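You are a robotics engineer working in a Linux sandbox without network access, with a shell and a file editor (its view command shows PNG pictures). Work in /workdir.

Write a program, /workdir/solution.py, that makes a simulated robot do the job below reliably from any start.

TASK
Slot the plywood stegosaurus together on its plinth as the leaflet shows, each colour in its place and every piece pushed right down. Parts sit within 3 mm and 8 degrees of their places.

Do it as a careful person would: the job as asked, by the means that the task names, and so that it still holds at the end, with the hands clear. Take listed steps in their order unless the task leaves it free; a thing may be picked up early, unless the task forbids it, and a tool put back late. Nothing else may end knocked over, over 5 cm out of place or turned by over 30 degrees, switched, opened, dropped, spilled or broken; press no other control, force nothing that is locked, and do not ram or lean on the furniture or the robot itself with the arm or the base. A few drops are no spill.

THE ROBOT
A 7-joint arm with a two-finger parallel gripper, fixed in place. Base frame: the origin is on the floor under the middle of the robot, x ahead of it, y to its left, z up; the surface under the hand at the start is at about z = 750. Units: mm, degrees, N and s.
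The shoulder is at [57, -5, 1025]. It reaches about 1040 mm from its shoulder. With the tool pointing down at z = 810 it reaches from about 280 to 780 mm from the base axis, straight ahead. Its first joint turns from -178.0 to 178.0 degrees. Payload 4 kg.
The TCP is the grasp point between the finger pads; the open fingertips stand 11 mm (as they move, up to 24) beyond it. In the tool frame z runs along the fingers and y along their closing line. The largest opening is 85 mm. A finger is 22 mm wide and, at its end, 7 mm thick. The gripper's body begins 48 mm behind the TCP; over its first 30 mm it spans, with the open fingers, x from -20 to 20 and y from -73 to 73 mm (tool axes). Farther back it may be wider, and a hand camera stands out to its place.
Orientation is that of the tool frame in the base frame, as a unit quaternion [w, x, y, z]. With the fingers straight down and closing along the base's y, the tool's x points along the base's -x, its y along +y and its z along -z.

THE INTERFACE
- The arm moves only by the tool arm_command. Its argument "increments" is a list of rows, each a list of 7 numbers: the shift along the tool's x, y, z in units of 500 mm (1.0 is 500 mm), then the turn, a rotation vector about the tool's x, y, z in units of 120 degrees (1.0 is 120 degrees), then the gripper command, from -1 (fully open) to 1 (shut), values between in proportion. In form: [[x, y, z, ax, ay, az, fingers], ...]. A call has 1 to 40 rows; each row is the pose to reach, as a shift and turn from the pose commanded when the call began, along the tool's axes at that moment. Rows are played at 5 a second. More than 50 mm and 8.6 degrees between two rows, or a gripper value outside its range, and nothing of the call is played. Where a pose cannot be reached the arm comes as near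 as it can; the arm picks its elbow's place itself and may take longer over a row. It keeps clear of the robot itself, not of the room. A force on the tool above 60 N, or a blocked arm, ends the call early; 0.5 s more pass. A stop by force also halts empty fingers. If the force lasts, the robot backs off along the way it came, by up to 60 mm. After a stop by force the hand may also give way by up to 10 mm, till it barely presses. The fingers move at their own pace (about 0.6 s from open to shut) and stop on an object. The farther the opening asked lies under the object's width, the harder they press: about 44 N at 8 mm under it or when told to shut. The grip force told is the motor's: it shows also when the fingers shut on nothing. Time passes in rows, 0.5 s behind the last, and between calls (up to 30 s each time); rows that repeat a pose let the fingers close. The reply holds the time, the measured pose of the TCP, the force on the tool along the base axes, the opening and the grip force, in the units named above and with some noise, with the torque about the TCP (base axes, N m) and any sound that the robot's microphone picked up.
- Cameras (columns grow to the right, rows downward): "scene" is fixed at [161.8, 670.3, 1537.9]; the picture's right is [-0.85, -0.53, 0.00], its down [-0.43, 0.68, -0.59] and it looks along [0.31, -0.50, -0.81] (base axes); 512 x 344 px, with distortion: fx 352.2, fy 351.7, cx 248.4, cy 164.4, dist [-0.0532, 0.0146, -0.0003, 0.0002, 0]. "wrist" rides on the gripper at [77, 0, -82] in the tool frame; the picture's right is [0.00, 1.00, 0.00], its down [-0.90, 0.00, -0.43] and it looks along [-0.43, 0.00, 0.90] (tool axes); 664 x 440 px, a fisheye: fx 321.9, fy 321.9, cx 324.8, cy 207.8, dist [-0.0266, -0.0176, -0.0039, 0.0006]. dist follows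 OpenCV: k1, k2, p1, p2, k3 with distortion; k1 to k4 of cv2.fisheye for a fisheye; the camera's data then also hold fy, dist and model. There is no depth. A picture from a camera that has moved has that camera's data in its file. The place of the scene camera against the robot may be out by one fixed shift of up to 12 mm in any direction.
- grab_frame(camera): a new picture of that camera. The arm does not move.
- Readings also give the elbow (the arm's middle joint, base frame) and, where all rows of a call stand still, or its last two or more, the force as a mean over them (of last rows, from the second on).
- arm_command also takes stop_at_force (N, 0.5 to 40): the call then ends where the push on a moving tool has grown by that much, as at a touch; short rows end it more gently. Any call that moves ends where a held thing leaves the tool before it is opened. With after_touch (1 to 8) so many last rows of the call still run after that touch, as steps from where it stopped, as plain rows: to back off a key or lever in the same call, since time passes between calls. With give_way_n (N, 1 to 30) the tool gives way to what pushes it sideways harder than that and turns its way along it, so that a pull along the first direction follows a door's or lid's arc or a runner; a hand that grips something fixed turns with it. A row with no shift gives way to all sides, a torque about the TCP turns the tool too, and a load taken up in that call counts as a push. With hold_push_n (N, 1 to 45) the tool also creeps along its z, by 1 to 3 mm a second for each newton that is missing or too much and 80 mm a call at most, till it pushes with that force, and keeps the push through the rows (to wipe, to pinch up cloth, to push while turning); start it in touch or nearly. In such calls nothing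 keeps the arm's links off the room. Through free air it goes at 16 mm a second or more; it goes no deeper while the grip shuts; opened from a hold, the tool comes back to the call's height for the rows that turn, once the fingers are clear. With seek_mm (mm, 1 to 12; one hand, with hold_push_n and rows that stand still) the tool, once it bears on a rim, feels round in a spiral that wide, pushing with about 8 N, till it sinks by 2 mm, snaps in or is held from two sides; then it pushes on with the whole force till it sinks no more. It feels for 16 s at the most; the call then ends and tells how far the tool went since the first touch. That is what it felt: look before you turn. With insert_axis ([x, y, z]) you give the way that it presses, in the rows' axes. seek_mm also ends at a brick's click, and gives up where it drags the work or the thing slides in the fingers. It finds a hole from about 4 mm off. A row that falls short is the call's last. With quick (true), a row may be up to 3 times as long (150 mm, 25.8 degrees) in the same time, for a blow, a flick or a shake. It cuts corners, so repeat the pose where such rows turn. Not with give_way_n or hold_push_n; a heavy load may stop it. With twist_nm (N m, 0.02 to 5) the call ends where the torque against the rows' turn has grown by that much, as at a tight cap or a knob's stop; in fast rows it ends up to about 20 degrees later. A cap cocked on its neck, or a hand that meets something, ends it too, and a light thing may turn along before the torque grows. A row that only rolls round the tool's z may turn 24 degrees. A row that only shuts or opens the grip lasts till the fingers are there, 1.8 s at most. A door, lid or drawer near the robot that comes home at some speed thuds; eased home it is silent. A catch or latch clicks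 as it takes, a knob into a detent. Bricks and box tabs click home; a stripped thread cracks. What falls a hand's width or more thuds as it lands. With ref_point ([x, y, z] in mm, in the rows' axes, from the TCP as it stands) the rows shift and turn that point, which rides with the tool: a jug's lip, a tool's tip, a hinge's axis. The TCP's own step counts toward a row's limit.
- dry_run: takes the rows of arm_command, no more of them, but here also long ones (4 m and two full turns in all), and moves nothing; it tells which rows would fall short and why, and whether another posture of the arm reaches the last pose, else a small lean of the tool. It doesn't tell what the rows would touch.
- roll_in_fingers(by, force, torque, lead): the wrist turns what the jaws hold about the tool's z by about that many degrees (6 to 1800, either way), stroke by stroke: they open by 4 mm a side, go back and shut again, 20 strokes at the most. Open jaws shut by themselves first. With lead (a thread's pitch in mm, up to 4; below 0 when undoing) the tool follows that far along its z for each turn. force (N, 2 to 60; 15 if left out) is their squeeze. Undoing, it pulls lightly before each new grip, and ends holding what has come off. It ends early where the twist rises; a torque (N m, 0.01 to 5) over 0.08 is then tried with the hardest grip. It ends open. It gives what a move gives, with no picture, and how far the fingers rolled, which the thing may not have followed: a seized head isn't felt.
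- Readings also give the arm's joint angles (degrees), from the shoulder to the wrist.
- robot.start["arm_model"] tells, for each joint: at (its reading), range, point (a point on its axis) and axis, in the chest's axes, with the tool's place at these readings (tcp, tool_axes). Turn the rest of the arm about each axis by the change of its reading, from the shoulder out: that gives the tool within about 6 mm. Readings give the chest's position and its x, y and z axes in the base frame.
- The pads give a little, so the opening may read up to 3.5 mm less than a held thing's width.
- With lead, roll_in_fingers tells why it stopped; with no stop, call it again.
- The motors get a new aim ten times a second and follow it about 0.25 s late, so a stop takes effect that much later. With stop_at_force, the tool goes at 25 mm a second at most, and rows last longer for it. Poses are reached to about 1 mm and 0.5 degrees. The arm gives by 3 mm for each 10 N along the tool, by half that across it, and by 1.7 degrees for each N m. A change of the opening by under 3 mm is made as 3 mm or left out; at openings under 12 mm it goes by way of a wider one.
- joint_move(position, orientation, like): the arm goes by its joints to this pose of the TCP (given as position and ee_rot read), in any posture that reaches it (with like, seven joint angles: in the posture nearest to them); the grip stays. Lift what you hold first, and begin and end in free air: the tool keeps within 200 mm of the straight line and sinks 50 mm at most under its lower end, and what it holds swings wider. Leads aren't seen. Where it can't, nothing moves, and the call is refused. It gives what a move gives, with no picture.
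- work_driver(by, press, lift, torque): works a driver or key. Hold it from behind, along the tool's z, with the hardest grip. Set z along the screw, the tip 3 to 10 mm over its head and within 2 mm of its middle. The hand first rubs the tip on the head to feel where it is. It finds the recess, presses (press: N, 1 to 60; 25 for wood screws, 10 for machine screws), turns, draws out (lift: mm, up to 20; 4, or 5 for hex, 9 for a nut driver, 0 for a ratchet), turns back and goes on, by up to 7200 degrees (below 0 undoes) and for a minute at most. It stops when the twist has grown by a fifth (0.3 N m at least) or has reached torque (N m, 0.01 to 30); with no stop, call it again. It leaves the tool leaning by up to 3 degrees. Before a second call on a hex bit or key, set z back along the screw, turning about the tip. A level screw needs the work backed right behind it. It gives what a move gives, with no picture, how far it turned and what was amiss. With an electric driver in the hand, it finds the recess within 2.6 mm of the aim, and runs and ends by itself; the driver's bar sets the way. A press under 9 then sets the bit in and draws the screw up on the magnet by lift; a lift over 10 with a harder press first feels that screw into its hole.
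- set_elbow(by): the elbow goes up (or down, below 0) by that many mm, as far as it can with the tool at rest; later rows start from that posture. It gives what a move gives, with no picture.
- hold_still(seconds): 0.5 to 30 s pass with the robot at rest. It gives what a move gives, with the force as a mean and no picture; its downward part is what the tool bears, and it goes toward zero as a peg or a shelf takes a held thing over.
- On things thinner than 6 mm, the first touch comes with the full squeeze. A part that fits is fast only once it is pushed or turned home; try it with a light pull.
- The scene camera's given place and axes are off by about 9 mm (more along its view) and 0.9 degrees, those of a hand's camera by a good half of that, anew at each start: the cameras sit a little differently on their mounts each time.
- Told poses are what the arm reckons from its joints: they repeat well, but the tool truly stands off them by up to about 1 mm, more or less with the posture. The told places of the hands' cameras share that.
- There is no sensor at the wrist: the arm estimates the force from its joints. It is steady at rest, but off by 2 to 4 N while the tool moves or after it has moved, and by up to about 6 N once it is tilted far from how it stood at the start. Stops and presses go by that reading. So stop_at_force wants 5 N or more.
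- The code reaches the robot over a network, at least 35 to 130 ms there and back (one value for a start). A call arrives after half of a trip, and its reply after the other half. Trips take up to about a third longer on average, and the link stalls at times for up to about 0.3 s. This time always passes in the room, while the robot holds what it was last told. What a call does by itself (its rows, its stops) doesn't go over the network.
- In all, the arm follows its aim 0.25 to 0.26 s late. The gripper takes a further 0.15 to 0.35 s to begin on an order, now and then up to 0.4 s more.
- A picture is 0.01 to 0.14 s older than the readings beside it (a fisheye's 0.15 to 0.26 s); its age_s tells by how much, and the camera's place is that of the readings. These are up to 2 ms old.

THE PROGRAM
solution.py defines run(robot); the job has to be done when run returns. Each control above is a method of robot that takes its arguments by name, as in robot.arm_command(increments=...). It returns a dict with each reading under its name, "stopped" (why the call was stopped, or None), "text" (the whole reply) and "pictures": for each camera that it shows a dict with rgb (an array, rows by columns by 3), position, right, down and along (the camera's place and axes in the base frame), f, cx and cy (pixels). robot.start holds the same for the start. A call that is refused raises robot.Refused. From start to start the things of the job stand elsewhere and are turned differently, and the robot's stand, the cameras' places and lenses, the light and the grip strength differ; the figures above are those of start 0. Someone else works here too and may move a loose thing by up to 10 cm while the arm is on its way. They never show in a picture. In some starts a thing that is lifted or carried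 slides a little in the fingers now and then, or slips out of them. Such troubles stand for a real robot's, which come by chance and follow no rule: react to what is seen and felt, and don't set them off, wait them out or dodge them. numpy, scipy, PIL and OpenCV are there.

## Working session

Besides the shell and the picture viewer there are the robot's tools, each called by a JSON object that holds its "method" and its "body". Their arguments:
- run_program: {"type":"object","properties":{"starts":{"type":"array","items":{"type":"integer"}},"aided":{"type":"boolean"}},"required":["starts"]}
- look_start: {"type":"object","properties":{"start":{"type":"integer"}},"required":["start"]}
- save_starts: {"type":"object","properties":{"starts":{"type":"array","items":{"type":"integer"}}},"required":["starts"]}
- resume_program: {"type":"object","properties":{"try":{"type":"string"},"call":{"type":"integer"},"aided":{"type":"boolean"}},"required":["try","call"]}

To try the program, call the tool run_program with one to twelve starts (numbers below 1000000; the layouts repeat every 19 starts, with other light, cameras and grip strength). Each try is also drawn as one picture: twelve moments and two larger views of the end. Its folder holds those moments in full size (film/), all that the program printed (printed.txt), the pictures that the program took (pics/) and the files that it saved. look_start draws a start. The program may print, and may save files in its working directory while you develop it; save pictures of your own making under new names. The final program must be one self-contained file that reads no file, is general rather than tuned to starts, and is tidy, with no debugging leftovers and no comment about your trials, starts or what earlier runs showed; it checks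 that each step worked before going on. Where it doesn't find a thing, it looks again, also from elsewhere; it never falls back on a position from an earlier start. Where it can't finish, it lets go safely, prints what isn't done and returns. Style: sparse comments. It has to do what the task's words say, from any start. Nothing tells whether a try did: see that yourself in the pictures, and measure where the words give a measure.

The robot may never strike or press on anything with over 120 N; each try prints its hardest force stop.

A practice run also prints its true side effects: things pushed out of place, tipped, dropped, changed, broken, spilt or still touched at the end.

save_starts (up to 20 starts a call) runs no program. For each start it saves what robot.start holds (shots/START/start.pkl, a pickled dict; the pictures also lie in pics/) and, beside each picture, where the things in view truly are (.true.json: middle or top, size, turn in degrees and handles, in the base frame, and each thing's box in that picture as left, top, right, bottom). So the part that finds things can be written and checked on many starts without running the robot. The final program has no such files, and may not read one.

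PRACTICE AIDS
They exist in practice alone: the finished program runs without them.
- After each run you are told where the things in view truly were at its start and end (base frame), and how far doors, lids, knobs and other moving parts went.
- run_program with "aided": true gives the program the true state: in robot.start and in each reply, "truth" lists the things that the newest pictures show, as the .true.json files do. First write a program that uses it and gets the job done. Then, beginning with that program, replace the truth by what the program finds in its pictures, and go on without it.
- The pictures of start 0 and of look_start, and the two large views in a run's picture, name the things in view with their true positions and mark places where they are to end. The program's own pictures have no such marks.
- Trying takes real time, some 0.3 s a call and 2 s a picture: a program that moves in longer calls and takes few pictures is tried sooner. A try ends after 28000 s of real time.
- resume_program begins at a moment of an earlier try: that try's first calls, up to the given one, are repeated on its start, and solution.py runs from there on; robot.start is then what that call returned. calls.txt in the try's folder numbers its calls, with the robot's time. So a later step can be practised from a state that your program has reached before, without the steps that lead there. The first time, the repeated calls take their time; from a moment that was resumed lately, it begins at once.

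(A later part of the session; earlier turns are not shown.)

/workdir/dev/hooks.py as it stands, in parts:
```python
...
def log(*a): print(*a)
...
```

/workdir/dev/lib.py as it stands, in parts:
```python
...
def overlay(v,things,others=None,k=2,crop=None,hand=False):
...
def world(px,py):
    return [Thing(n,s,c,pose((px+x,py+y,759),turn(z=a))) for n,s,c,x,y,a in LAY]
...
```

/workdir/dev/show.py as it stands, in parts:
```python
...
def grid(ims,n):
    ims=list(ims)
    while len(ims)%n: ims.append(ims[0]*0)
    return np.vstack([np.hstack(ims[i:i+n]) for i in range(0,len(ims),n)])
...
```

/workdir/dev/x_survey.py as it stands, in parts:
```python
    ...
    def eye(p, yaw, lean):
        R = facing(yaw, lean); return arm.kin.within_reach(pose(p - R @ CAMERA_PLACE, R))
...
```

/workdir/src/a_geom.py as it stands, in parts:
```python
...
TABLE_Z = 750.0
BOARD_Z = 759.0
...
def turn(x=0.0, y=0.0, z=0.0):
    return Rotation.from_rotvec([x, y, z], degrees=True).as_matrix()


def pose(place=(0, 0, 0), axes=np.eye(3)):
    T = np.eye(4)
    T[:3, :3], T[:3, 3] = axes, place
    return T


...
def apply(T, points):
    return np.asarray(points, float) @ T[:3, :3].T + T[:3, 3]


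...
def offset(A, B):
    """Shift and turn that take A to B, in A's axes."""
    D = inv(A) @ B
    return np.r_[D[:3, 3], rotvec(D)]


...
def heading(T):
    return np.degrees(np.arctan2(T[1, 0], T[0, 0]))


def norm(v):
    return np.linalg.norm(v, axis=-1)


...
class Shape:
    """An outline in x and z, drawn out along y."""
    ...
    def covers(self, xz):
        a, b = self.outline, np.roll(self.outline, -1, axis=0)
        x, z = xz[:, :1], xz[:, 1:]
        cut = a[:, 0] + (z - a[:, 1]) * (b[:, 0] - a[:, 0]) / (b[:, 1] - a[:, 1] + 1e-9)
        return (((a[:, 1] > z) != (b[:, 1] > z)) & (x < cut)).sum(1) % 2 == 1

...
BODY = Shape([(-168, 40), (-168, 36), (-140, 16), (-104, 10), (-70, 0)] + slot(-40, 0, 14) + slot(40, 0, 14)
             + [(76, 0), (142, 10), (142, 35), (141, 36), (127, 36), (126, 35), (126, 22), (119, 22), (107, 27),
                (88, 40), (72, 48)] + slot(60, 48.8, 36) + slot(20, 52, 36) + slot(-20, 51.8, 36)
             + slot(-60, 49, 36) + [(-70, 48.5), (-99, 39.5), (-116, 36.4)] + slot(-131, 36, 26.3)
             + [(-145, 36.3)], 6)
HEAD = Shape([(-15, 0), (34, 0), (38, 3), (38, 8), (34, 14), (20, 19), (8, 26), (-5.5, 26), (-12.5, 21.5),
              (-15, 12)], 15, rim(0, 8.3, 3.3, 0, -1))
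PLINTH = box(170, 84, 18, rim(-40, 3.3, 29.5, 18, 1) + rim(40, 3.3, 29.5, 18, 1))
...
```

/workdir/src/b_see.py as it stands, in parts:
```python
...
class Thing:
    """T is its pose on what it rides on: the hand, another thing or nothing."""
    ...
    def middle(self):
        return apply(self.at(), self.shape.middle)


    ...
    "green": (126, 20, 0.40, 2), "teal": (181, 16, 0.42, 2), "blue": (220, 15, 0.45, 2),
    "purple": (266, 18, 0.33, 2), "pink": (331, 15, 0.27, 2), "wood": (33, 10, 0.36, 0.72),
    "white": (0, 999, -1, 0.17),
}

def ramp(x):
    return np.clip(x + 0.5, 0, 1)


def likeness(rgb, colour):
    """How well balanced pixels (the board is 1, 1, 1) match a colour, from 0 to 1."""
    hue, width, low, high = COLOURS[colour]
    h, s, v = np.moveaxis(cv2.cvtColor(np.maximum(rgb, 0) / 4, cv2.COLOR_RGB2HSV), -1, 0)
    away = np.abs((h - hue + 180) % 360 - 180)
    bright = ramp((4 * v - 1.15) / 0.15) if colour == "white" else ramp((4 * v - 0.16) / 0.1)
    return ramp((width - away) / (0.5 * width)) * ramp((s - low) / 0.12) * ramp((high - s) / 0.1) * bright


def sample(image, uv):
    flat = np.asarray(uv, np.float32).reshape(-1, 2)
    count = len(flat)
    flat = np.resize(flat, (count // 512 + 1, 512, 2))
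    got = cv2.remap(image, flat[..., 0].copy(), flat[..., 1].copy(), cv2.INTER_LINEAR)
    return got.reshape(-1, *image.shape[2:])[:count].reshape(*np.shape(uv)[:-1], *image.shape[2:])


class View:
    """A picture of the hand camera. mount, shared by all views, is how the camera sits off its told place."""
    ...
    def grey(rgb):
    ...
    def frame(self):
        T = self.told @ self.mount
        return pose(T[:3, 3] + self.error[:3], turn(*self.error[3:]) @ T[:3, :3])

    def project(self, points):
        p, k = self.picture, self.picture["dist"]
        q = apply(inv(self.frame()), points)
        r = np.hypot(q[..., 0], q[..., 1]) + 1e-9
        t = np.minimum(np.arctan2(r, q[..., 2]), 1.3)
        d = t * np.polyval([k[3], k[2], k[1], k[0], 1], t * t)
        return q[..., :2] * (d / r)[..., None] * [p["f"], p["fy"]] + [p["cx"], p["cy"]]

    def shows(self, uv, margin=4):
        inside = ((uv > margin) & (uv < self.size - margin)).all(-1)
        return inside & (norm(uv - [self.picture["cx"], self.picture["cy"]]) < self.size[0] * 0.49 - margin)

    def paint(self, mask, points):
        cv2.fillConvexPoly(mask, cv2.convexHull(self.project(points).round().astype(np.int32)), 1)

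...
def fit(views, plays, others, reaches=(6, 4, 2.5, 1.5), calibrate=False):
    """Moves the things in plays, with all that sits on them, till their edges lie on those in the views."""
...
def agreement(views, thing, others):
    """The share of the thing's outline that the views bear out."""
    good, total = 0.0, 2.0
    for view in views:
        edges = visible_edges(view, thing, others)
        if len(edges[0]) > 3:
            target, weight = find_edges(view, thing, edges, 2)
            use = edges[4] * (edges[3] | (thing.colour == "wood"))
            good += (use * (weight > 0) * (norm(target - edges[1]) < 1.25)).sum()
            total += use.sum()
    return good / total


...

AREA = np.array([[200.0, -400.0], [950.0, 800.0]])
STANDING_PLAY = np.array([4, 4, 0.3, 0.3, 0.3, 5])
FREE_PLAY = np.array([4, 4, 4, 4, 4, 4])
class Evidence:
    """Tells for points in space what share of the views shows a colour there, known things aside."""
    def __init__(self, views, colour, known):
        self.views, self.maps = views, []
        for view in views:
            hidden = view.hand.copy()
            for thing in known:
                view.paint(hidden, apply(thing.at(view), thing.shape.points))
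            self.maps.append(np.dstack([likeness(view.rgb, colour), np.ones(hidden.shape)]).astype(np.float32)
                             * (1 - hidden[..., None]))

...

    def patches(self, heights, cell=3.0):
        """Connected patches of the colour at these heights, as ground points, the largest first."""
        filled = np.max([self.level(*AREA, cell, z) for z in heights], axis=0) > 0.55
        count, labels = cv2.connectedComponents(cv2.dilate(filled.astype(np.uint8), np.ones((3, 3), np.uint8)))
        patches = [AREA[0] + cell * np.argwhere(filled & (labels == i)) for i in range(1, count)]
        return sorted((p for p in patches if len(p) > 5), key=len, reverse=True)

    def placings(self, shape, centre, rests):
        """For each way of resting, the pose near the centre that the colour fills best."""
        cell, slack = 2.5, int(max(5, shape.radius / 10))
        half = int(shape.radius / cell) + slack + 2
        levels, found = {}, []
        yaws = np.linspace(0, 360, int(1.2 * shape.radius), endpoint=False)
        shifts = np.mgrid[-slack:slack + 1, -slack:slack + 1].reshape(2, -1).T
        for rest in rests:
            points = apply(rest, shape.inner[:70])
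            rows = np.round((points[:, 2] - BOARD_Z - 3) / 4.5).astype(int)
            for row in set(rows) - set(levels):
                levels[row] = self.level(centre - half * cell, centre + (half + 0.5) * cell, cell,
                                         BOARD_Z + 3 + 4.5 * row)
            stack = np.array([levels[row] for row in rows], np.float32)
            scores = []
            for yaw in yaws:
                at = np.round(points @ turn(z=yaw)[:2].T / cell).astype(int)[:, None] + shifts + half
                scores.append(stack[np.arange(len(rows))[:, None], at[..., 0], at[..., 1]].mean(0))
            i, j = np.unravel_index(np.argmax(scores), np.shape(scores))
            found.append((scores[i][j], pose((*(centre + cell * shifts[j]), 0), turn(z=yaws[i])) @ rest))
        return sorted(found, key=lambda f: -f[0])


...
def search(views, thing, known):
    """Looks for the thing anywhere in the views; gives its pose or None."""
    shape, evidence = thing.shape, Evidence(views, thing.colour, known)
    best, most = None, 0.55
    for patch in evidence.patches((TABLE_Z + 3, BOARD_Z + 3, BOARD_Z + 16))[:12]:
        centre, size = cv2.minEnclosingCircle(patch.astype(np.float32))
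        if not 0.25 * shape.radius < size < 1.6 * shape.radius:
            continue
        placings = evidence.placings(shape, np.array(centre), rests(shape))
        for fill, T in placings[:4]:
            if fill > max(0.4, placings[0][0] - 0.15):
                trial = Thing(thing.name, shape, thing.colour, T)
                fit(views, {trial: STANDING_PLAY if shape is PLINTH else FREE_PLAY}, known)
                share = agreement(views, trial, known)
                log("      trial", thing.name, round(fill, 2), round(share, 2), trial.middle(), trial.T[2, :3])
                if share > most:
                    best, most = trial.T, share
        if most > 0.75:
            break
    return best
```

View /workdir/v/a.png

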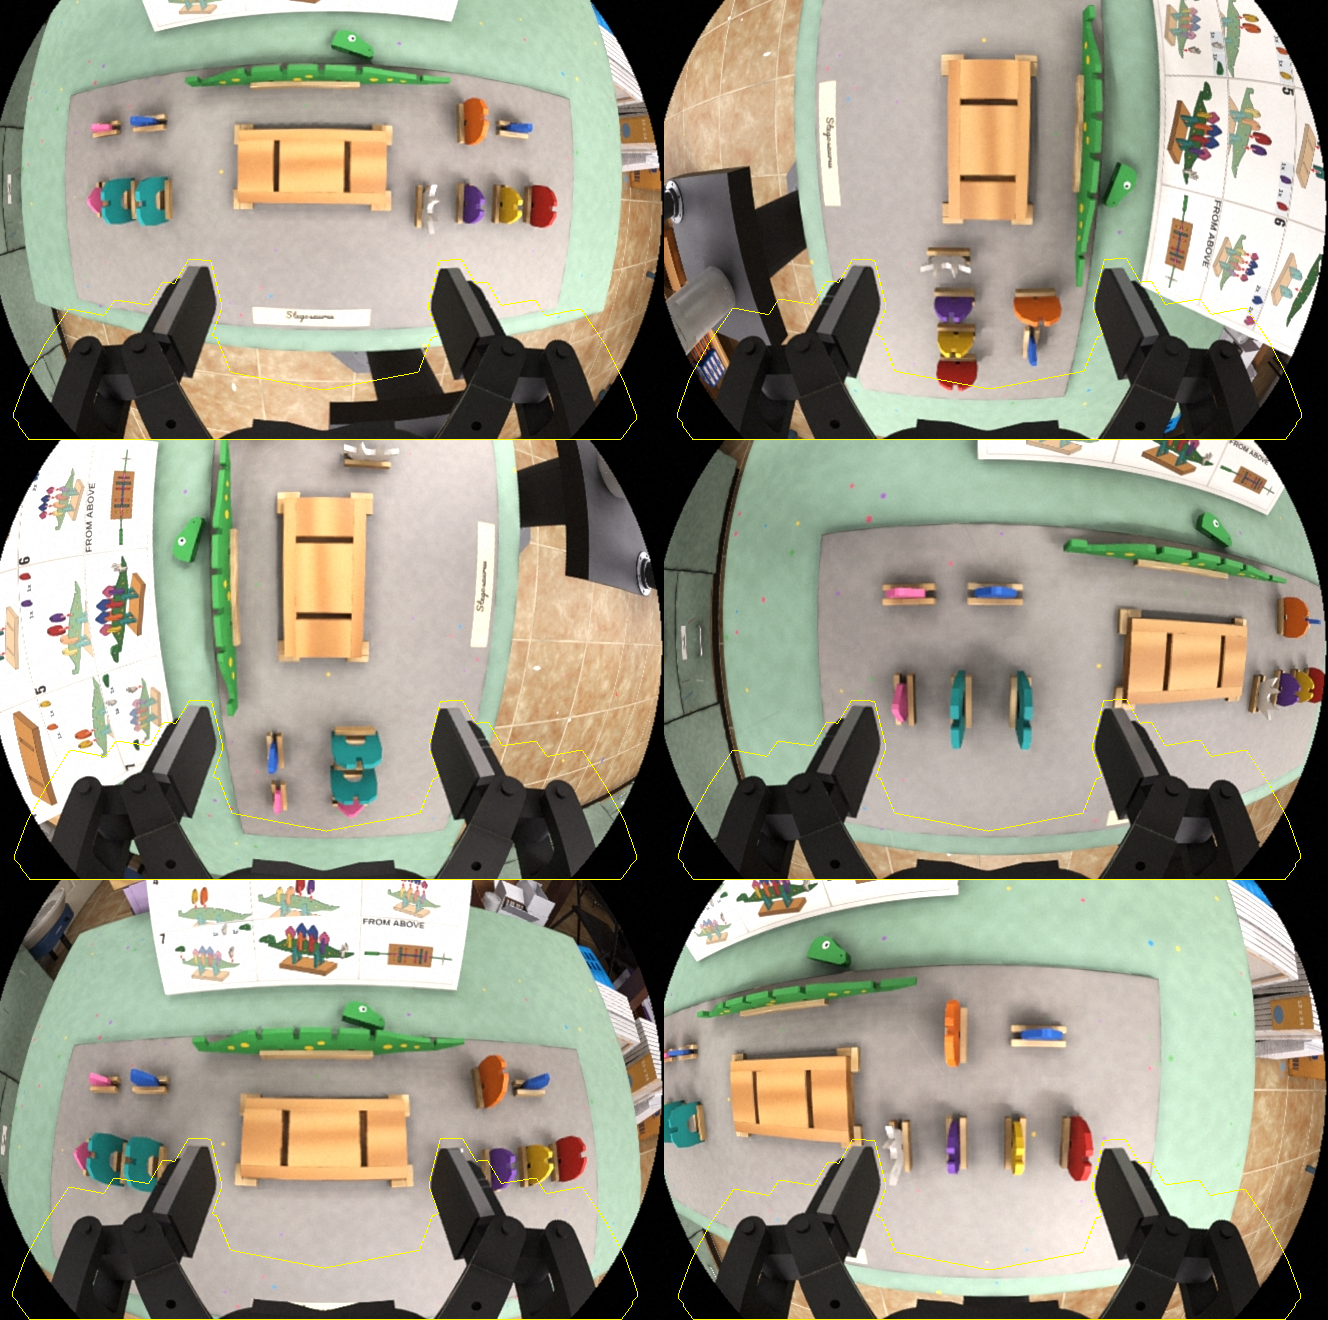

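```bash
cd /workdir; cat >> src/b_see.py <<'EOF'


def shift_mount(views, places):
    """The camera's shift on its mount that makes one thing's places, seen in several views, agree."""
    rows = [np.c_[np.eye(2), -view.frame()[:2, :3]] for view in views] + [0.1 * np.eye(5)[2:]]
    solved = np.linalg.lstsq(np.vstack(rows), np.r_[np.ravel([T[:2, 3] for T in places]), 0, 0, 0], rcond=None)[0]
    views[0].mount[:] = views[0].mount @ pose(solved[2:])
    return pose((*solved[:2], BOARD_Z), places[0][:3, :3])


def find_leaflet(views, plinth):
    """The leaflet leans back from the near edge of the white that it hides of the table."""
    for patch in Evidence(views, "white", []).patches([TABLE_Z], 5.0, 0.45)[:1]:
        if len(patch) > 300:
            away = patch - plinth.T[:2, 3]
            yaw = max(np.arange(0, 360), key=lambda a: np.percentile(away @ turn(z=a)[:2, 0], 0.5))
            near = np.percentile(away @ turn(z=yaw)[:2, 0], 0.5)
            T = pose((*plinth.T[:2, 3], TABLE_Z), turn(z=yaw)) @ pose((near - 5, 0, 0))
            return [Thing("leaflet", LEAFLET, None, T)]
    return []
EOF
python - <<'EOF'
s=open('/workdir/src/b_see.py').read()
s=s.replace("def patches(self, heights, cell=3.0):","def patches(self, heights, cell=3.0, least=0.55):").replace("axis=0) > 0.55","axis=0) > least")
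s=s.replace("AREA = np.array([[200.0, -400.0], [950.0, 800.0]])","AREA = np.array([[200.0, -400.0], [1000.0, 800.0]])")
open('/workdir/src/b_see.py','w').write(s)
s=open('/workdir/src/a_geom.py').read()
s+="LEAFLET = Shape([(0, 0), (190, 0), (190, 270)], 640)\n"
open('/workdir/src/a_geom.py','w').write(s)
EOF
cat > dev/t_survey.py <<'EOF'
from dev.lib import *
import sys
QUIET[0]=len(sys.argv)>2
def survey(st):
    t0=time.time()
    mount=np.eye(4); vs=[V(f'009_start{st}',n,mount) for n in range(1,7)]
    W=world(*PL[st%19])
    pl=Thing('plinth',PLINTH,'wood')
    Ts=[search([v],pl,[]) for v in vs[:3]]
    if any(T is None for T in Ts): print(st,'no plinth',[T is None for T in Ts]); return
    pl.T=shift_mount(vs[:3],Ts); m0=offset(np.eye(4),mount)
    fit(vs,{pl:STANDING_PLAY},[],(8,6,4,2.5),True); m1=offset(np.eye(4),mount)
    known=[pl]+find_leaflet(vs,pl); t1=time.time()
    P=[]
    for n,s,c,*_ in sorted(LAY[1:]+[('head',HEAD,'green')],key=lambda l:-l[1].radius):
        t=Thing(n,s,c); t.T=search(vs,t,known)
        if t.T is None: print('   MISSING',n)
        else: known.append(t); P.append(t)
    t2=time.time()
    plays={pl:STANDING_PLAY}
    for t in P:
        if t.T[2,2]>0.99 and abs(t.T[2,3]-BOARD_Z)<3:
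            t.T=pose((*t.T[:2,3],BOARD_Z),turn(z=heading(t.T))); plays[t]=STANDING_PLAY
        else: plays[t]=FREE_PLAY
    fit(vs,plays,known,(3,2,1.5),True)
    err=np.array([min((t.T[:3,3]-w.T[:3,3] for w in W if w.colour==t.colour),key=norm) for t in [pl]+P if t.name!='head'])
    print(st,'mount',m0[:3],m1,offset(np.eye(4),mount),'t %.1f %.1f %.1f'%(t1-t0,t2-t1,time.time()-t2))
    print('    err mean',err.mean(0),'dev',np.abs(err-err.mean(0)).max(0),'agree',np.array([agreement(vs,t,known) for t in [pl]+P]))
    print('    head',[(t.middle(),round(heading(t.T)),t.T[2,:3]) for t in P if t.name=='head'],'leaf',[(t.T[:2,3],heading(t.T).round()) for t in known if t.name=='leaflet'])
    return vs,known
if __name__=='__main__':
    for st in sys.argv[1].split(','):
        r=survey(int(st))
    if r: cv2.imwrite('v/a.png',grid([overlay(v,[k for k in r[1] if k.colour],r[1],k=1) for v in r[0]],2))
EOF
python -m dev.t_survey 4
```

```text
      trial plinth 0.78 0.95 [571.74 245.58 768.02] [0. 0. 1.]
      trial plinth 0.94 0.98 [569.48 245.58 767.87] [-0.  0.  1.]
      trial plinth 0.67 0.54 [581.14 242.9  767.96] [-0. -0.  1.]
4 no plinth [False, False, True]
```

```bash
cd /workdir; python -c "
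from dev.lib import *
ims=[]
for st in (4,7,12,15):
    v=V(f'009_start{st}',3)
    ims+=[bgr(v)]+[np.dstack([likeness(v.rgb,c)*255]*3).astype(np.uint8) for c in ('wood','white')]
    pl=world(*PL[st])[0]; uv=v.project(apply(pl.T,np.c_[np.random.uniform(-70,70,300),np.random.uniform(-30,30,300),np.full(300,18)]))
    px=sample(v.rgb,uv); print(st,View.grey(np.float32(v.picture['rgb'])),np.percentile(cv2.cvtColor(px[None],cv2.COLOR_RGB2HSV)[0],[10,50,90],axis=0).T)
cv2.imwrite('v/a.png',up(grid(ims,3),0.66))
"
```

```text
4 [197. 187. 178.] [[29.71 39.37 49.55]
 [ 0.35  0.42  0.52]
 [ 0.81  1.29  1.29]]
7 [138. 135. 132.] [[28.56 31.77 33.72]
 [ 0.48  0.52  0.56]
 [ 1.    1.31  1.42]]
12 [181. 179. 167.] [[29.63 32.61 34.66]
 [ 0.45  0.49  0.54]
 [ 1.07  1.3   1.4 ]]
15 [146. 140. 131.] [[29.89 32.52 34.94]
 [ 0.47  0.5   0.56]
 [ 1.15  1.28  1.4 ]]
```

View /workdir/v/a.png

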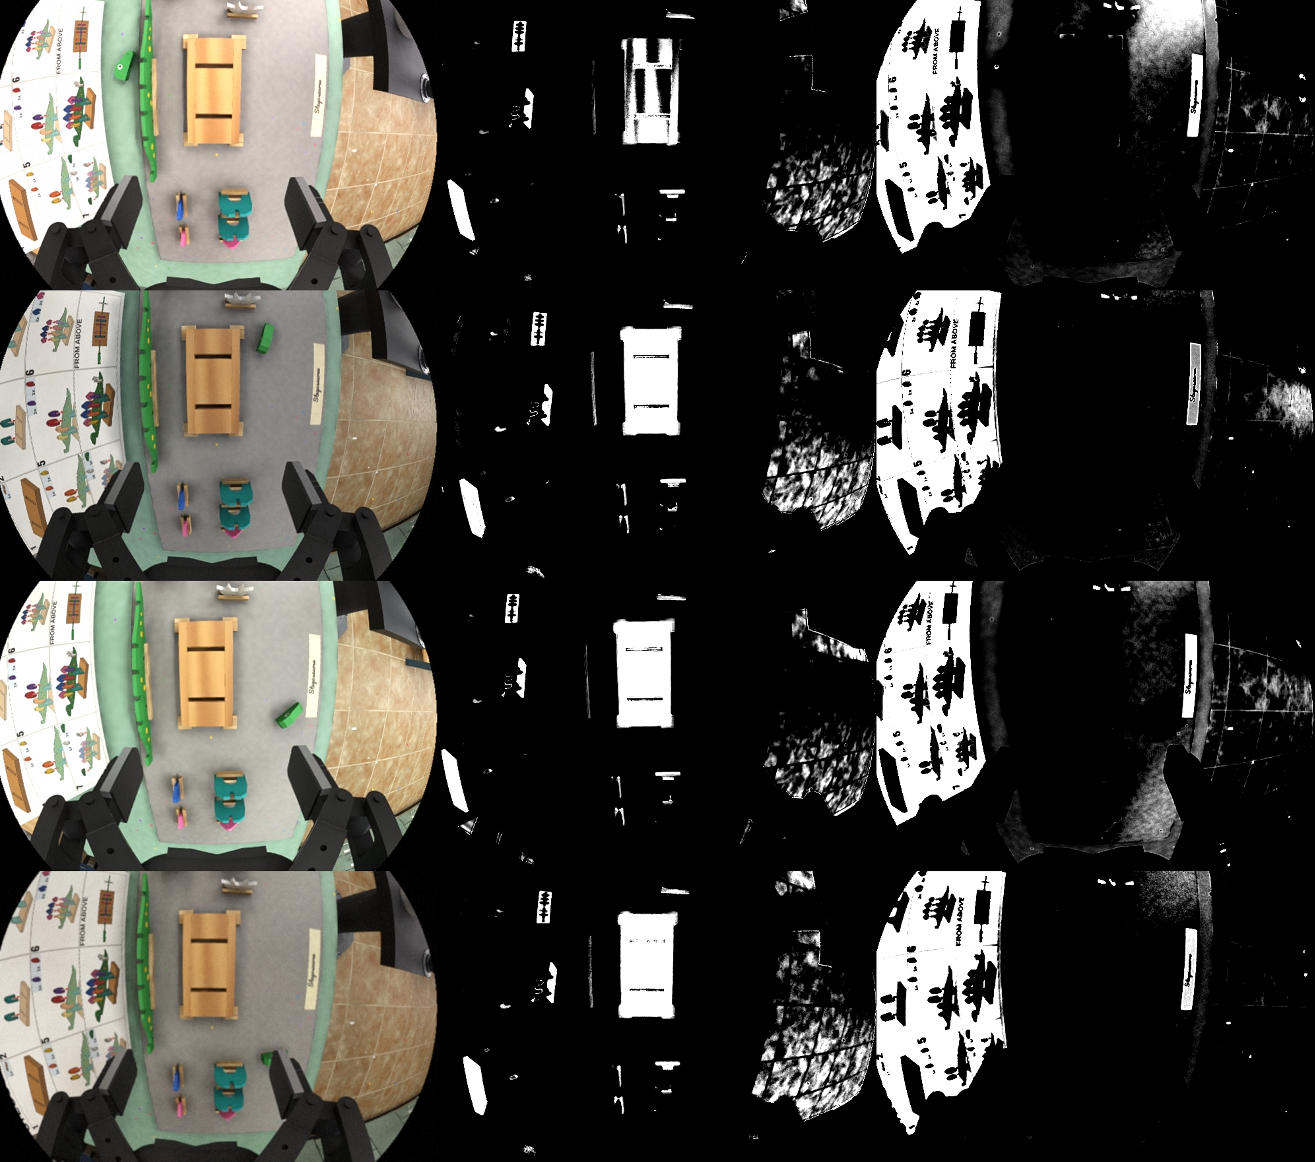

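```bash
cd /workdir; python - <<'EOF'
s=open('/workdir/src/b_see.py').read()
s=s.replace('''"wood": (33, 10, 0.36, 0.72),
    "white": (0, 999, -1, 0.17),
}''','''"wood": (39, 19, 0.29, 0.72),
    "white": (0, 999, -1, 0.2), "paper": (0, 999, -1, 0.14),
}''')
s=s.replace('''    bright = ramp((4 * v - 1.15) / 0.15) if colour == "white" else ramp((4 * v - 0.16) / 0.1)
''','''    if colour == "white":
        around = cv2.medianBlur(np.clip(v * 500, 1, 255).astype(np.uint8), 41) / 500
        bright = ramp((v / around - 1.11) / 0.1)
    else:
        bright = ramp((4 * v - (1.15 if colour == "paper" else 0.16)) / 0.1)
''')
s=s.replace('''        self.views, self.maps = views, []''','''        self.views, self.colour, self.maps = views, colour, []''')
s=s.replace('''            points = apply(rest, shape.inner[:70])
''','''            points = shape.inner
            if self.colour == "white":
                above = points + 3.5 * rest[2, :3]
                points = points[~shape.covers(above[:, ::2]) | (np.abs(above[:, 1]) > shape.half)]
            points = apply(rest, points[:70])
''')
s=s.replace('''    for patch in evidence.patches((TABLE_Z + 3, BOARD_Z + 3, BOARD_Z + 16))[:12]:''','''    heights = [-6, 3, 16] + [31, 36, 41, 47, 53] * (thing.colour == "white")
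    for patch in evidence.patches(BOARD_Z + np.array(heights))[:20]:''')
s=s.replace('''STANDING_PLAY if shape is PLINTH else FREE_PLAY}, known)''','''STANDING_PLAY if shape is PLINTH else FREE_PLAY}, known, (8, 5, 3, 2, 1.5))''')
s=s.replace('''Evidence(views, "white", []).patches([TABLE_Z], 5.0, 0.45)[:1]:
        if len(patch) > 300:
            away = patch - plinth.T[:2, 3]
''','''Evidence(views, "paper", []).patches([TABLE_Z], 5.0, 0.45):
        away = patch - plinth.T[:2, 3]
        away = away[away @ -plinth.T[:2, 1] > 135]
        if len(away) > 300:
''')
open('/workdir/src/b_see.py','w').write(s)
s=open('/workdir/dev/t_survey.py').read()
s=s.replace("m0=offset","pl.T=pl.T if pl.T[1,0]>0 else pl.T@pose(axes=turn(z=180)); m0=offset")
open('/workdir/dev/t_survey.py','w').write(s)
EOF
python -m dev.t_survey 4
```

```text
      trial plinth 0.95 0.95 [571.74 245.57 768.02] [0. 0. 1.]
      trial plinth 0.95 0.98 [569.48 245.58 767.87] [-0.  0.  1.]
      trial plinth 0.95 0.97 [571.6  243.25 768.01] [ 0. -0.  1.]
      trial body 0.77 0.76 [675.53 241.2  784.77] [ 0. -0.  1.]
      trial body 0.77 0.76 [675.56 241.21 784.66] [ 0. -0.  1.]
      trial leg1 0.78 0.78 [530.77 489.06 795.71] [-0.  0.  1.]
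      trial leg1 0.76 0.78 [530.75 489.09 795.64] [ 0. -0.  1.]
      trial leg1 0.66 0.3 [530.22 509.13 770.46] [-0.01  1.    0.04]
      trial leg1 0.65 0.26 [530.16 504.62 773.84] [-0.   -0.99  0.1 ]
      trial leg2 0.51 0.75 [530.51 436.79 795.31] [-0.01  0.08  1.  ]
      trial leg2 0.47 0.22 [528.8  461.74 768.76] [0.03 1.   0.09]
      trial leg2 0.46 0.34 [533.17 447.08 795.57] [0.01 0.05 1.  ]
      trial leg2 0.46 0.21 [522.77 463.73 760.32] [ 0.08 -1.   -0.04]
      trial orange 0.79 0.7 [630.27  54.25 790.52] [-0.    0.01  1.  ]
      trial orange 0.71 0.7 [630.28  54.22 790.4 ] [-0.    0.01  1.  ]
      trial red 0.69 0.38 [524.8  -79.85 768.91] [ 0.12 -0.99  0.02]
      trial red 0.68 0.34 [530.25 -84.83 769.74] [ 0.08  0.99 -0.07]
      trial red 0.67 0.66 [529.68 -59.88 790.01] [-0.01 -0.13  0.99]
      trial red 0.66 0.25 [523.12 -87.29 762.01] [-0.12  0.99 -0.06]
      trial tail 0.63 0.64 [ 632.13 -371.    786.1 ] [-0.01  0.09  1.  ]
      trial tail 0.57 0.62 [ 631.59 -373.5   776.58] [0.02 0.09 1.  ]
      trial tail 0.6 0.0 [ 980.5 -180.5  786. ] [0. 0. 1.]
      trial tail 0.46 0.0 [ 980.5 -190.5  777. ] [0. 0. 1.]
      trial tail 0.57 0.81 [525.33 109.82 786.12] [ 0.   -0.02  1.  ]
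      trial tail 0.5 0.71 [524.27 107.24 779.62] [ 0.02 -0.02  1.  ]
      trial yellow 0.52 0.57 [529.98  -0.69 786.95] [0. 0. 1.]
      trial yellow 0.47 0.57 [529.95  -0.63 786.84] [-0. -0.  1.]
      trial purple 0.72 0.71 [530.1   54.43 786.5 ] [0.   0.01 1.  ]
      trial purple 0.64 0.72 [530.1   54.42 786.41] [-0.   -0.01  1.  ]
      trial purple 0.42 0.1 [526.84   3.52 754.76] [ 0. -1. -0.]
      trial blue1 0.84 0.88 [630.45 459.04 785.23] [ 0. -0.  1.]
      trial blue1 0.79 0.88 [630.52 459.31 784.79] [-0.01 -0.    1.  ]
      trial blue2 0.83 0.82 [629.99 -21.12 784.18] [-0.01  0.01  1.  ]
      trial blue2 0.82 0.81 [630.04 -21.34 783.41] [ 0.01 -0.01  1.  ]
      trial head 0.83 0.67 [721.14 195.88 761.38] [-0.04  0.16  0.99]
      trial head 0.81 0.6 [723.13 197.23 755.17] [-0.31 -0.17 -0.94]
      trial head 0.79 0.61 [723.41 195.   752.68] [ 0.03 -0.16 -0.99]
      trial head 0.77 0.68 [720.57 195.95 762.64] [-0.06  0.16  0.99]
      trial pink1 0.83 0.81 [530.59 545.13 779.66] [ 0.01 -0.05  1.  ]
      trial pink1 0.78 0.82 [530.08 544.51 780.62] [ 0.02 -0.05  1.  ]
      trial pink1 0.71 0.4 [530.65 558.83 768.4 ] [ 0.05 -1.    0.07]
      trial pink1 0.71 0.5 [529.81 564.25 759.19] [ 0.    1.   -0.02]
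      trial pink2 0.85 0.84 [631.17 539.54 779.35] [-0.02  0.02  1.  ]
      trial pink2 0.83 0.76 [631.55 542.18 775.67] [0.02 0.01 1.  ]
4 mount [1.09 1.18 0.13] [ 0.08 -0.66 -0.1  -0.28  0.29 -0.57] [-0.15 -0.05  0.   -0.17  0.32 -0.58] t 0.8 11.2 0.9
    err mean [ 0.29 -0.84 -0.04] dev [0.74 8.04 0.35] agree [0.97 0.75 0.93 0.49 0.71 0.4  0.81 0.62 0.73 0.89 0.84 0.66 0.81 0.84]
    head [(array([720.64, 195.94, 762.51]), -105, array([-0.06,  0.18,  0.98]))] leaf [(array([777.36, 247.99]), np.float64(1.0))]
```

```bash
cd /workdir; python - <<'EOF'
s=open('/workdir/src/b_see.py').read()
a=s.index("AREA = np.array"); b=s.index("def shift_mount")
s=s[:a]+'''AREA = np.array([[200.0, -400.0], [1000.0, 800.0]])
FREE_PLAY = np.full(6, 4.0)


def sliding(T, shift=4.0, yaw=5.0):
    """The play, in its own axes, of a thing that rests on a level surface."""
    up = np.abs(T[2, :3])
    return np.r_[0.3 + shift * (1 - up), 0.3 + yaw * up]


class Evidence:
    """Tells for points in space what share of the views shows a colour there, known things aside."""

    def __init__(self, views, colour, known):
        self.views, self.colour, self.maps = views, colour, []
        for view in views:
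            hidden = view.hand.copy()
            for thing in known:
                view.paint(hidden, apply(thing.at(view), thing.shape.points))
            own = likeness(view.rgb, colour)
            counts = np.maximum(own, 1 - 0.7 * likeness(view.rgb, "any"))
            self.maps.append(np.dstack([own, counts]).astype(np.float32) * (1 - hidden[..., None]))

    def level(self, low, high, cell, z):
        x, y = np.meshgrid(np.arange(low[0], high[0], cell), np.arange(low[1], high[1], cell), indexing="ij")
        points = np.dstack([x, y, np.full_like(x, z)])
        total = 0.0
        for view, image in zip(self.views, self.maps):
            uv = view.project(points)
            total = total + sample(image, uv) * view.shows(uv)[..., None]
        return total[..., 0] / (total[..., 1] + 0.08 * len(self.views))

    def patches(self, heights, cell=3.0, least=0.55):
        """Connected patches of the colour at these heights, as ground points, the largest first."""
        filled = np.max([self.level(*AREA, cell, z) for z in heights], axis=0) > least
        count, labels = cv2.connectedComponents(cv2.dilate(filled.astype(np.uint8), np.ones((3, 3), np.uint8)))
        patches = [AREA[0] + cell * np.argwhere(filled & (labels == i)) for i in range(1, count)]
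        return sorted((p for p in patches if len(p) > 5), key=len, reverse=True)

    def placings(self, shape, centre, slack):
        """Resting poses near the centre in which the colour fills the shape and stops at it, the best first."""
        cell, levels, found = 2.5, {}, []
        slack = int(slack / cell)
        half = int(shape.radius / cell) + slack + 5
        yaws = np.linspace(0, 360, int(1.2 * shape.radius), endpoint=False)
        shifts = np.mgrid[-slack:slack + 1, -slack:slack + 1].reshape(2, -1).T
        around = (shape.points + 6 * (shape.face1 + shape.face2))[::len(shape.points) // 60]
        for rest in rests(shape):
            inner = shape.inner
            if self.colour == "white":
                above = inner + 3.5 * rest[2, :3]
                inner = inner[~shape.covers(above[:, ::2]) | (np.abs(above[:, 1]) > shape.half)]
            inner = inner[:70]
            points = apply(rest, np.vstack([inner, around]))
            weights = np.r_[np.full(len(inner), 1 / len(inner)), np.full(len(around), -0.7 / len(around))]
            rows = np.round((points[:, 2] - BOARD_Z - 3) / 4.5).astype(int)
            for row in set(rows) - set(levels):
                levels[row] = self.level(centre - half * cell, centre + (half + 0.5) * cell, cell,
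                                         BOARD_Z + 3 + 4.5 * row)
            stack = np.array([levels[row] for row in rows], np.float32)
            scores = []
            for yaw in yaws:
                at = np.round(points @ turn(z=yaw)[:2].T / cell).astype(int)[:, None] + shifts + half
                scores.append(weights @ stack[np.arange(len(rows))[:, None], at[..., 0], at[..., 1]])
            scores = np.array(scores)
            for _ in range(2):
                i, j = np.unravel_index(scores.argmax(), scores.shape)
                found.append((scores[i, j], pose((*(centre + cell * shifts[j]), 0), turn(z=yaws[i])) @ rest))
                scores[np.cos(np.radians(yaws - yaws[i])) > 0.5] = -1
        return sorted(found, key=lambda f: -f[0])


def resting(shape, R, ground=BOARD_Z):
    """The pose in which the shape, so turned, lies on the ground with its middle over the origin."""
    middle = R @ shape.middle
    return pose((-middle[0], -middle[1], ground - (shape.corners @ R[2]).min()), R)


def rests(shape):
    if shape is PLINTH:
        return [resting(shape, np.eye(3))]
    ways = [np.eye(3), turn(x=90)] + [turn(x=-90)] * (shape in (HEAD, BODY))
    ways += [turn(y=a) for a in (-90, 155, 180) if shape is HEAD]
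    return [resting(shape, R, ground) for ground in (BOARD_Z, TABLE_Z) for R in ways]


def search(views, thing, known):
    """Looks for the thing anywhere in the views; gives its pose or None."""
    shape, evidence = thing.shape, Evidence(views, thing.colour, known)
    best, most = None, 0.6
    heights = [-6, 3, 16] + [31, 36, 41, 47, 53] * (thing.colour == "white")
    for patch in evidence.patches(BOARD_Z + np.array(heights))[:20]:
        centre, size = cv2.minEnclosingCircle(patch.astype(np.float32))
        if not 0.25 * shape.radius < size < 2 * shape.radius:
            continue
        placings = evidence.placings(shape, np.array(centre), 15 + 0.3 * abs(size - shape.radius))
        for fill, T in placings[:10 if shape is HEAD else 4]:
            if fill > max(0.2, 0.7 * placings[0][0]):
                trial = Thing(thing.name, shape, thing.colour, T)
                fit(views, {trial: sliding(T)}, known, (8, 5, 3, 2, 1.5))
                share = agreement(views, trial, known)
                log("      trial", thing.name, round(fill, 2), round(share, 2), trial.middle(), trial.T[2, :3])
                if share > most:
                    best, most = trial.T, share
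        if most > 0.75:
            break
    return best


'''+s[b:]
s=s.replace('''"paper": (0, 999, -1, 0.14),''','''"paper": (0, 999, -1, 0.14), "any": (0, 999, 0.38, 2),''')
s=s.replace('''            good += (use * (weight > 0) * (norm(target - edges[1]) < 1.25)).sum()
            total += use.sum()''','''            met = (weight > 0) & (norm(target - edges[1]) < 1.1)
            inside = sample(view.rgb, edges[1] - 1.5 * edges[2])[None]
            covered = likeness(inside, "any")[0] * (1 - likeness(inside, thing.colour)[0] * (thing.colour != "white"))
            good += (use * met).sum()
            total += (use * np.maximum(met, 1 - 0.7 * covered)).sum()''')
open('/workdir/src/b_see.py','w').write(s)
s=open('/workdir/dev/t_survey.py').read()
a=s.index("    plays={pl:STANDING"); b=s.index("    fit(vs,plays,known")
s=s[:a]+"    plays={t:sliding(t.T) for t in [pl]+P}\n"+s[b:]
s=s.replace("STANDING_PLAY","sliding(pl.T)")
open('/workdir/dev/t_survey.py','w').write(s)
EOF
python -m dev.t_survey 4 | grep -E "head|tail|mount|err"; python -m dev.t_survey 0,1,7,11,12,13,15,17,33,41,60 q
```

```text
      trial tail 0.57 0.1 [219.23  72.62 785.97] [ 0. -0.  1.]
      trial tail 0.55 0.08 [219.95  81.64 785.97] [-0.  0.  1.]
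      trial tail 0.33 0.23 [ 345.71 -255.67  777.  ] [-0. -0.  1.]
      trial tail 0.31 0.32 [ 348.99 -257.36  776.99] [0. 0. 1.]
      trial tail 0.3 0.38 [ 355.56 -265.31  786.01] [ 0. -0.  1.]
      trial tail 0.3 0.27 [ 357.69 -247.39  786.  ] [0. 0. 1.]
      trial tail 0.54 0.56 [ 632.94 -373.82  785.98] [-0.  0.  1.]
      trial tail 0.53 0.6 [ 632.85 -373.69  785.98] [ 0. -0.  1.]
      trial tail 0.46 0.55 [ 632.64 -374.02  776.99] [-0. -0.  1.]
      trial tail 0.42 0.58 [ 632.26 -371.99  777.01] [-0.  0.  1.]
      trial tail 0.31 0.17 [ 941.07 -237.1   786.  ] [ 0. -0.  1.]
      trial tail 0.27 0.34 [ 937.72 -248.52  786.01] [-0.  0.  1.]
      trial tail 0.25 0.0 [ 945.5 -243.   777. ] [0. 0. 1.]
      trial tail 0.24 0.34 [ 988.28 -300.51  753.01] [0. 1. 0.]
      trial tail 0.24 0.38 [ 977.17 -296.33  761.99] [ 0.  1. -0.]
      trial tail 0.23 0.34 [ 983.59 -304.53  753.  ] [-0.  1. -0.]
      trial tail 0.23 0.38 [ 964.93 -276.46  776.99] [0. 0. 1.]
      trial tail 0.39 0.0 [ 986.  -181.5  786. ] [0. 0. 1.]
      trial tail 0.38 0.0 [ 981.  -181.5  786. ] [0. 0. 1.]
      trial tail 0.31 0.0 [ 986. -189.  777.] [0. 0. 1.]
      trial tail 0.31 0.0 [ 986.  -191.5  777. ] [0. 0. 1.]
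      trial tail 0.45 0.8 [525.33 109.61 786.05] [-0. -0.  1.]
      trial tail 0.43 0.8 [525.33 109.61 786.05] [0. 0. 1.]
      trial tail 0.41 0.67 [524.41 106.19 777.1 ] [-0.  0.  1.]
      trial tail 0.36 0.69 [524.42 106.11 777.09] [ 0. -0.  1.]
      trial head 0.7 0.96 [726.88 194.21 757.37] [-0. -1.  0.]
      trial head 0.67 0.42 [722.78 194.65 757.48] [-0. -1. -0.]
      trial head 0.67 0.69 [721.71 196.03 763.09] [-0.  0.  1.]
      trial head 0.67 0.55 [727.08 194.68 757.47] [0. 1. 0.]
      trial head 0.66 0.64 [722.86 195.31 766.36] [-0. -1.  0.]
      trial head 0.65 0.73 [723.5  196.58 757.46] [-0.  1. -0.]
      trial head 0.65 0.32 [718.87 195.5  766.42] [-0. -1. -0.]
      trial head 0.65 0.58 [721.83 196.59 763.06] [-0. -0.  1.]
      trial head 0.64 0.52 [719.39 196.1  760.85] [-0.41  0.14 -0.9 ]
      trial head 0.63 0.59 [720.99 197.65 759.92] [-0.41 -0.16 -0.9 ]
4 mount [1.09 1.17 0.18] [ 0.08 -0.66 -0.1  -0.28  0.29 -0.57] [-0.08 -0.17 -0.05 -0.19  0.31 -0.58] t 1.1 15.9 0.9
    err mean [ 0.42 -0.69 -0.03] dev [0.66 0.33 0.34] agree [0.97 0.78 0.87 0.84 0.81 0.8  0.8  0.76 0.83 0.88 0.93 0.86 0.89]
    head [(array([726.96, 194.2 , 757.35]), -109, array([-0., -1.,  0.]))] leaf [(array([777.35, 247.99]), np.float64(1.0))]
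   MISSING leg2
   MISSING red
0 mount [-10.19   7.23  -1.97] [-11.48   3.37  -3.51  -0.64   0.19   0.03] [-11.69   3.84  -3.18  -0.55   0.22   0.03] t 1.1 16.0 0.8
    err mean [ 0.31 -0.21  0.03] dev [0.35 1.74 0.4 ] agree [0.97 0.86 0.77 0.86 0.83 0.67 0.77 0.89 0.89 0.94 0.82 0.91]
    head [(array([385.77, 537.73, 772.08]), 151, array([ 0., -0.,  1.]))] leaf [(array([706.31, 232.03]), np.float64(-4.0))]
1 no plinth [True, True, True]
   MISSING red
   MISSING yellow
7 mount [ 1.63  4.41 -2.32] [ 0.11 -0.   -2.75 -0.74  0.28 -0.05] [ 0.17  0.95 -2.46 -0.57  0.26 -0.07] t 1.2 16.2 0.7
    err mean [1.07 1.63 0.12] dev [0.91 0.46 0.52] agree [0.98 0.83 0.92 0.84 0.85 0.82 0.74 0.85 0.86 0.96 0.82 0.87]
    head [(array([485.91, 222.63, 772.  ]), -108, array([ 0., -0.,  1.]))] leaf [(array([737.99, 290.86]), np.float64(-2.0))]
11 no plinth [False, True, True]
   MISSING leg2
   MISSING red
12 mount [1.83 7.55 5.37] [ 0.66  5.28  1.48 -0.56  0.05  0.62] [ 0.35  5.64  1.71 -0.48  0.1   0.62] t 1.0 15.3 0.7
    err mean [-0.21 -0.64 -0.  ] dev [0.22 0.28 0.23] agree [0.97 0.78 0.78 0.85 0.83 0.86 0.84 0.83 0.87 0.87 0.85 0.74]
    head [(array([427.31, 413.89, 769.02]), -144, array([-0.42,  0.04, -0.9 ]))] leaf [(array([778.7 , 351.75]), np.float64(2.0))]
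   MISSING red
   MISSING yellow
13 mount [-7.88  2.75 -1.1 ] [-5.93 -0.44 -3.81 -0.56 -0.38  0.02] [-6.47  0.25 -3.51 -0.43 -0.29  0.02] t 1.2 16.5 0.7
    err mean [ 1.14  1.27 -0.01] dev [0.36 0.4  0.51] agree [0.97 0.8  0.84 0.85 0.82 0.83 0.77 0.84 0.87 0.96 0.81 0.85]
    head [(array([592.51, 311.63, 772.3 ]), 1, array([-0.,  0.,  1.]))] leaf [(array([746.49, 167.83]), np.float64(7.0))]
15 no plinth [False, True, True]
17 no plinth [False, True, True]
   MISSING leg2
   MISSING red
   MISSING yellow
33 mount [-4.    7.62  2.05] [-2.84  5.44  3.85 -0.25 -0.24  0.26] [-2.62  5.99  3.95 -0.14 -0.27  0.26] t 1.1 19.0 0.6
    err mean [-0.59 -0.62 -0.09] dev [0.29 0.3  0.41] agree [0.96 0.75 0.8  0.82 0.76 0.72 0.82 0.84 0.95 0.79 0.61]
    head [(array([459.51,  79.68, 771.91]), 94, array([-0.,  0.,  1.]))] leaf [(array([748.33, 156.82]), np.float64(4.0))]
41 no plinth [True, True, True]
60 no plinth [True, False, True]
```

```bash
cd /workdir; python -c "
from dev.lib import *
ims=[]
for st,n in ((1,1),(11,2),(41,1),(60,3)):
    v=V(f'009_start{st}',n); print(st); search([v],Thing('plinth',PLINTH,'wood'),[])
    e=Evidence([v],'wood',[]); L=e.level(*AREA,3.,762)
    print([(len(p),np.round(cv2.minEnclosingCircle(p.astype(np.float32))[1])) for p in e.patches([753,762,775])[:5]])
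    ims+=[bgr(v),np.dstack([likeness(v.rgb,'wood')*255]*3).astype(np.uint8),np.dstack([cv2.resize(L[::-1,::-1],(664,440))*255]*3).astype(np.uint8)]
cv2.imwrite('v/a.png',up(grid(ims,3),0.5))
"; python -m dev.t_survey 33 | grep -E "leg|red|yell|mount|err"
```

```text
1
      trial plinth 0.74 0.6 [619.34 198.32 767.89] [0. 0. 1.]
      trial plinth 0.72 0.6 [619.34 198.32 767.89] [-0. -0.  1.]
      trial plinth 0.29 0.18 [361.35 657.61 768.  ] [-0.  0.  1.]
      trial plinth 0.29 0.28 [349.18 657.92 767.99] [-0.  0.  1.]
      trial plinth 0.23 0.19 [575.07 -48.67 768.  ] [ 0. -0.  1.]
      trial plinth 0.23 0.14 [567.87 -62.89 768.  ] [-0. -0.  1.]
      trial plinth 0.23 0.18 [666.94 -19.6  768.03] [-0. -0.  1.]
      trial plinth 0.24 0.31 [ 668.59 -371.62  768.  ] [ 0. -0.  1.]
      trial plinth 0.23 0.16 [700.12 232.44 768.  ] [-0.  0.  1.]
      trial plinth 0.22 0.09 [593.69 405.42 767.99] [ 0. -0.  1.]
      trial plinth 0.25 0.16 [571.31   5.17 767.99] [ 0. -0.  1.]
      trial plinth 0.25 0.21 [595.81 -14.01 768.01] [0. 0. 1.]
      trial plinth 0.31 0.21 [605.96  80.1  768.01] [ 0. -0.  1.]
      trial plinth 0.24 0.2 [588.86 112.29 767.99] [0. 0. 1.]
[(3838, np.float64(212.0)), (1848, np.float64(103.0)), (662, np.float64(89.0)), (402, np.float64(48.0)), (320, np.float64(47.0))]
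11
      trial plinth 0.46 0.38 [320.18 281.06 767.99] [ 0. -0.  1.]
      trial plinth 0.44 0.5 [292.59 277.31 767.98] [-0.  0.  1.]
      trial plinth 0.52 0.34 [311.48 -31.69 767.99] [ 0. -0.  1.]
      trial plinth 0.51 0.3 [299.73 -40.17 768.  ] [-0.  0.  1.]
      trial plinth 0.75 0.53 [611.7  138.54 768.  ] [0. 0. 1.]
      trial plinth 0.74 0.53 [611.7  138.55 767.99] [-0. -0.  1.]
      trial plinth 0.23 0.11 [ 585.66 -110.05  767.99] [ 0. -0.  1.]
      trial plinth 0.22 0.29 [ 556.93 -109.86  768.  ] [ 0. -0.  1.]
      trial plinth 0.21 0.16 [826.14  -2.42 767.99] [-0. -0.  1.]
      trial plinth 0.21 0.21 [862.56 163.75 768.  ] [-0.  0.  1.]
      trial plinth 0.2 0.15 [652.09 -70.7  768.  ] [-0. -0.  1.]
      trial plinth 0.23 0.15 [700.92 167.99 768.  ] [-0.  0.  1.]
      trial plinth 0.2 0.21 [686.28 128.56 768.  ] [-0.  0.  1.]
      trial plinth 0.26 0.12 [562.65 -58.56 767.98] [0. 0. 1.]
      trial plinth 0.23 0.12 [566.95 -66.14 767.99] [-0.  0.  1.]
      trial plinth 0.34 0.19 [604.58  51.99 767.99] [-0.  0.  1.]
      trial plinth 0.25 0.12 [577.11  49.55 767.99] [ 0. -0.  1.]
[(3540, np.float64(149.0)), (2137, np.float64(127.0)), (1848, np.float64(103.0)), (386, np.float64(48.0)), (322, np.float64(45.0))]
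41
      trial plinth 0.77 0.58 [524.8  247.02 767.88] [-0.  0.  1.]
      trial plinth 0.76 0.58 [524.8  247.02 767.88] [ 0. -0.  1.]
      trial plinth 0.37 0.23 [ 663.12 -319.89  767.94] [ 0. -0.  1.]
      trial plinth 0.36 0.37 [ 636.54 -344.92  767.94] [-0.  0.  1.]
      trial plinth 0.23 0.2 [467.43  -7.73 767.99] [0. 0. 1.]
      trial plinth 0.22 0.16 [475.18 -18.24 768.01] [-0.  0.  1.]
      trial plinth 0.21 0.15 [594.12 256.7  768.  ] [-0.  0.  1.]
      trial plinth 0.31 0.25 [518.79 125.26 767.99] [-0.  0.  1.]
      trial plinth 0.25 0.18 [495.13 155.9  767.99] [ 0. -0.  1.]
[(4308, np.float64(196.0)), (1835, np.float64(103.0)), (642, np.float64(66.0)), (382, np.float64(47.0)), (259, np.float64(40.0))]
60
      trial plinth 0.36 0.47 [220.51 347.28 768.01] [0. 0. 1.]
      trial plinth 0.29 0.43 [232.09 348.64 768.  ] [0. 0. 1.]
      trial plinth 0.75 0.48 [522.08 243.25 767.95] [0. 0. 1.]
      trial plinth 0.74 0.48 [522.08 243.25 767.94] [-0. -0.  1.]
      trial plinth 0.23 0.21 [594.57 226.91 768.  ] [-0. -0.  1.]
      trial plinth 0.2 0.15 [500.32 390.51 768.  ] [-0.  0.  1.]
      trial plinth 0.41 0.24 [1017.29  423.96  768.02] [-0. -0.  1.]
      trial plinth 0.39 0.3 [1025.91  375.97  768.04] [-0.  0.  1.]
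      trial plinth 0.2 0.18 [278.23 190.33 768.  ] [0. 0. 1.]
      trial plinth 0.22 0.23 [978.14 396.11 768.  ] [-0. -0.  1.]
[(1892, np.float64(153.0)), (1842, np.float64(103.0)), (297, np.float64(46.0)), (238, np.float64(36.0)), (167, np.float64(72.0))]
      trial leg1 0.44 0.4 [528.49 395.66 786.1 ] [0. 0. 1.]
      trial leg1 0.42 0.17 [529.62 419.36 761.98] [-0.  1. -0.]
      trial leg1 0.4 0.22 [527.68 424.74 753.03] [-0.  1.  0.]
      trial leg1 0.39 0.4 [528.41 396.15 786.12] [-0. -0.  1.]
      trial leg1 0.61 0.81 [529.29 334.38 794.91] [-0. -0.  1.]
      trial leg1 0.6 0.81 [529.3  334.39 794.91] [0. 0. 1.]
      trial leg1 0.54 0.44 [528.79 333.5  786.21] [0. 0. 1.]
      trial leg1 0.51 0.46 [529.11 337.14 786.2 ] [-0.  0.  1.]
      trial leg2 0.42 0.44 [528.49 395.78 786.09] [0. 0. 1.]
      trial leg2 0.38 0.18 [528.8  424.74 753.03] [0. 1. 0.]
      trial leg2 0.38 0.21 [525.76 424.33 762.  ] [ 0.  1. -0.]
      trial leg2 0.37 0.44 [528.52 395.72 786.07] [-0.  0.  1.]
   MISSING leg2
      trial red 0.57 0.24 [ 531.37 -193.98  762.03] [ 0.  1. -0.]
      trial red 0.56 0.23 [ 526.52 -186.77  762.02] [0. 1. 0.]
      trial red 0.53 0.33 [ 529.17 -175.24  782.02] [0. 0. 1.]
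      trial red 0.53 0.31 [ 528.53 -175.23  782.02] [ 0. -0.  1.]
   MISSING red
      trial yellow 0.52 0.3 [ 529.12 -129.64  761.99] [-0.  1. -0.]
      trial yellow 0.46 0.5 [ 528.91 -109.34  778.01] [-0.  0.  1.]
      trial yellow 0.46 0.26 [ 527.43 -124.24  762.01] [-0.  1.  0.]
      trial yellow 0.46 0.29 [ 525.5  -132.68  752.97] [ 0.  1. -0.]
   MISSING yellow
33 mount [-4.    7.62  2.05] [-2.84  5.44  3.85 -0.25 -0.24  0.26] [-2.62  5.99  3.95 -0.14 -0.27  0.26] t 0.7 11.7 0.4
    err mean [-0.59 -0.62 -0.09] dev [0.29 0.3  0.41] agree [0.96 0.75 0.8  0.82 0.76 0.72 0.82 0.84 0.95 0.79 0.61]
```

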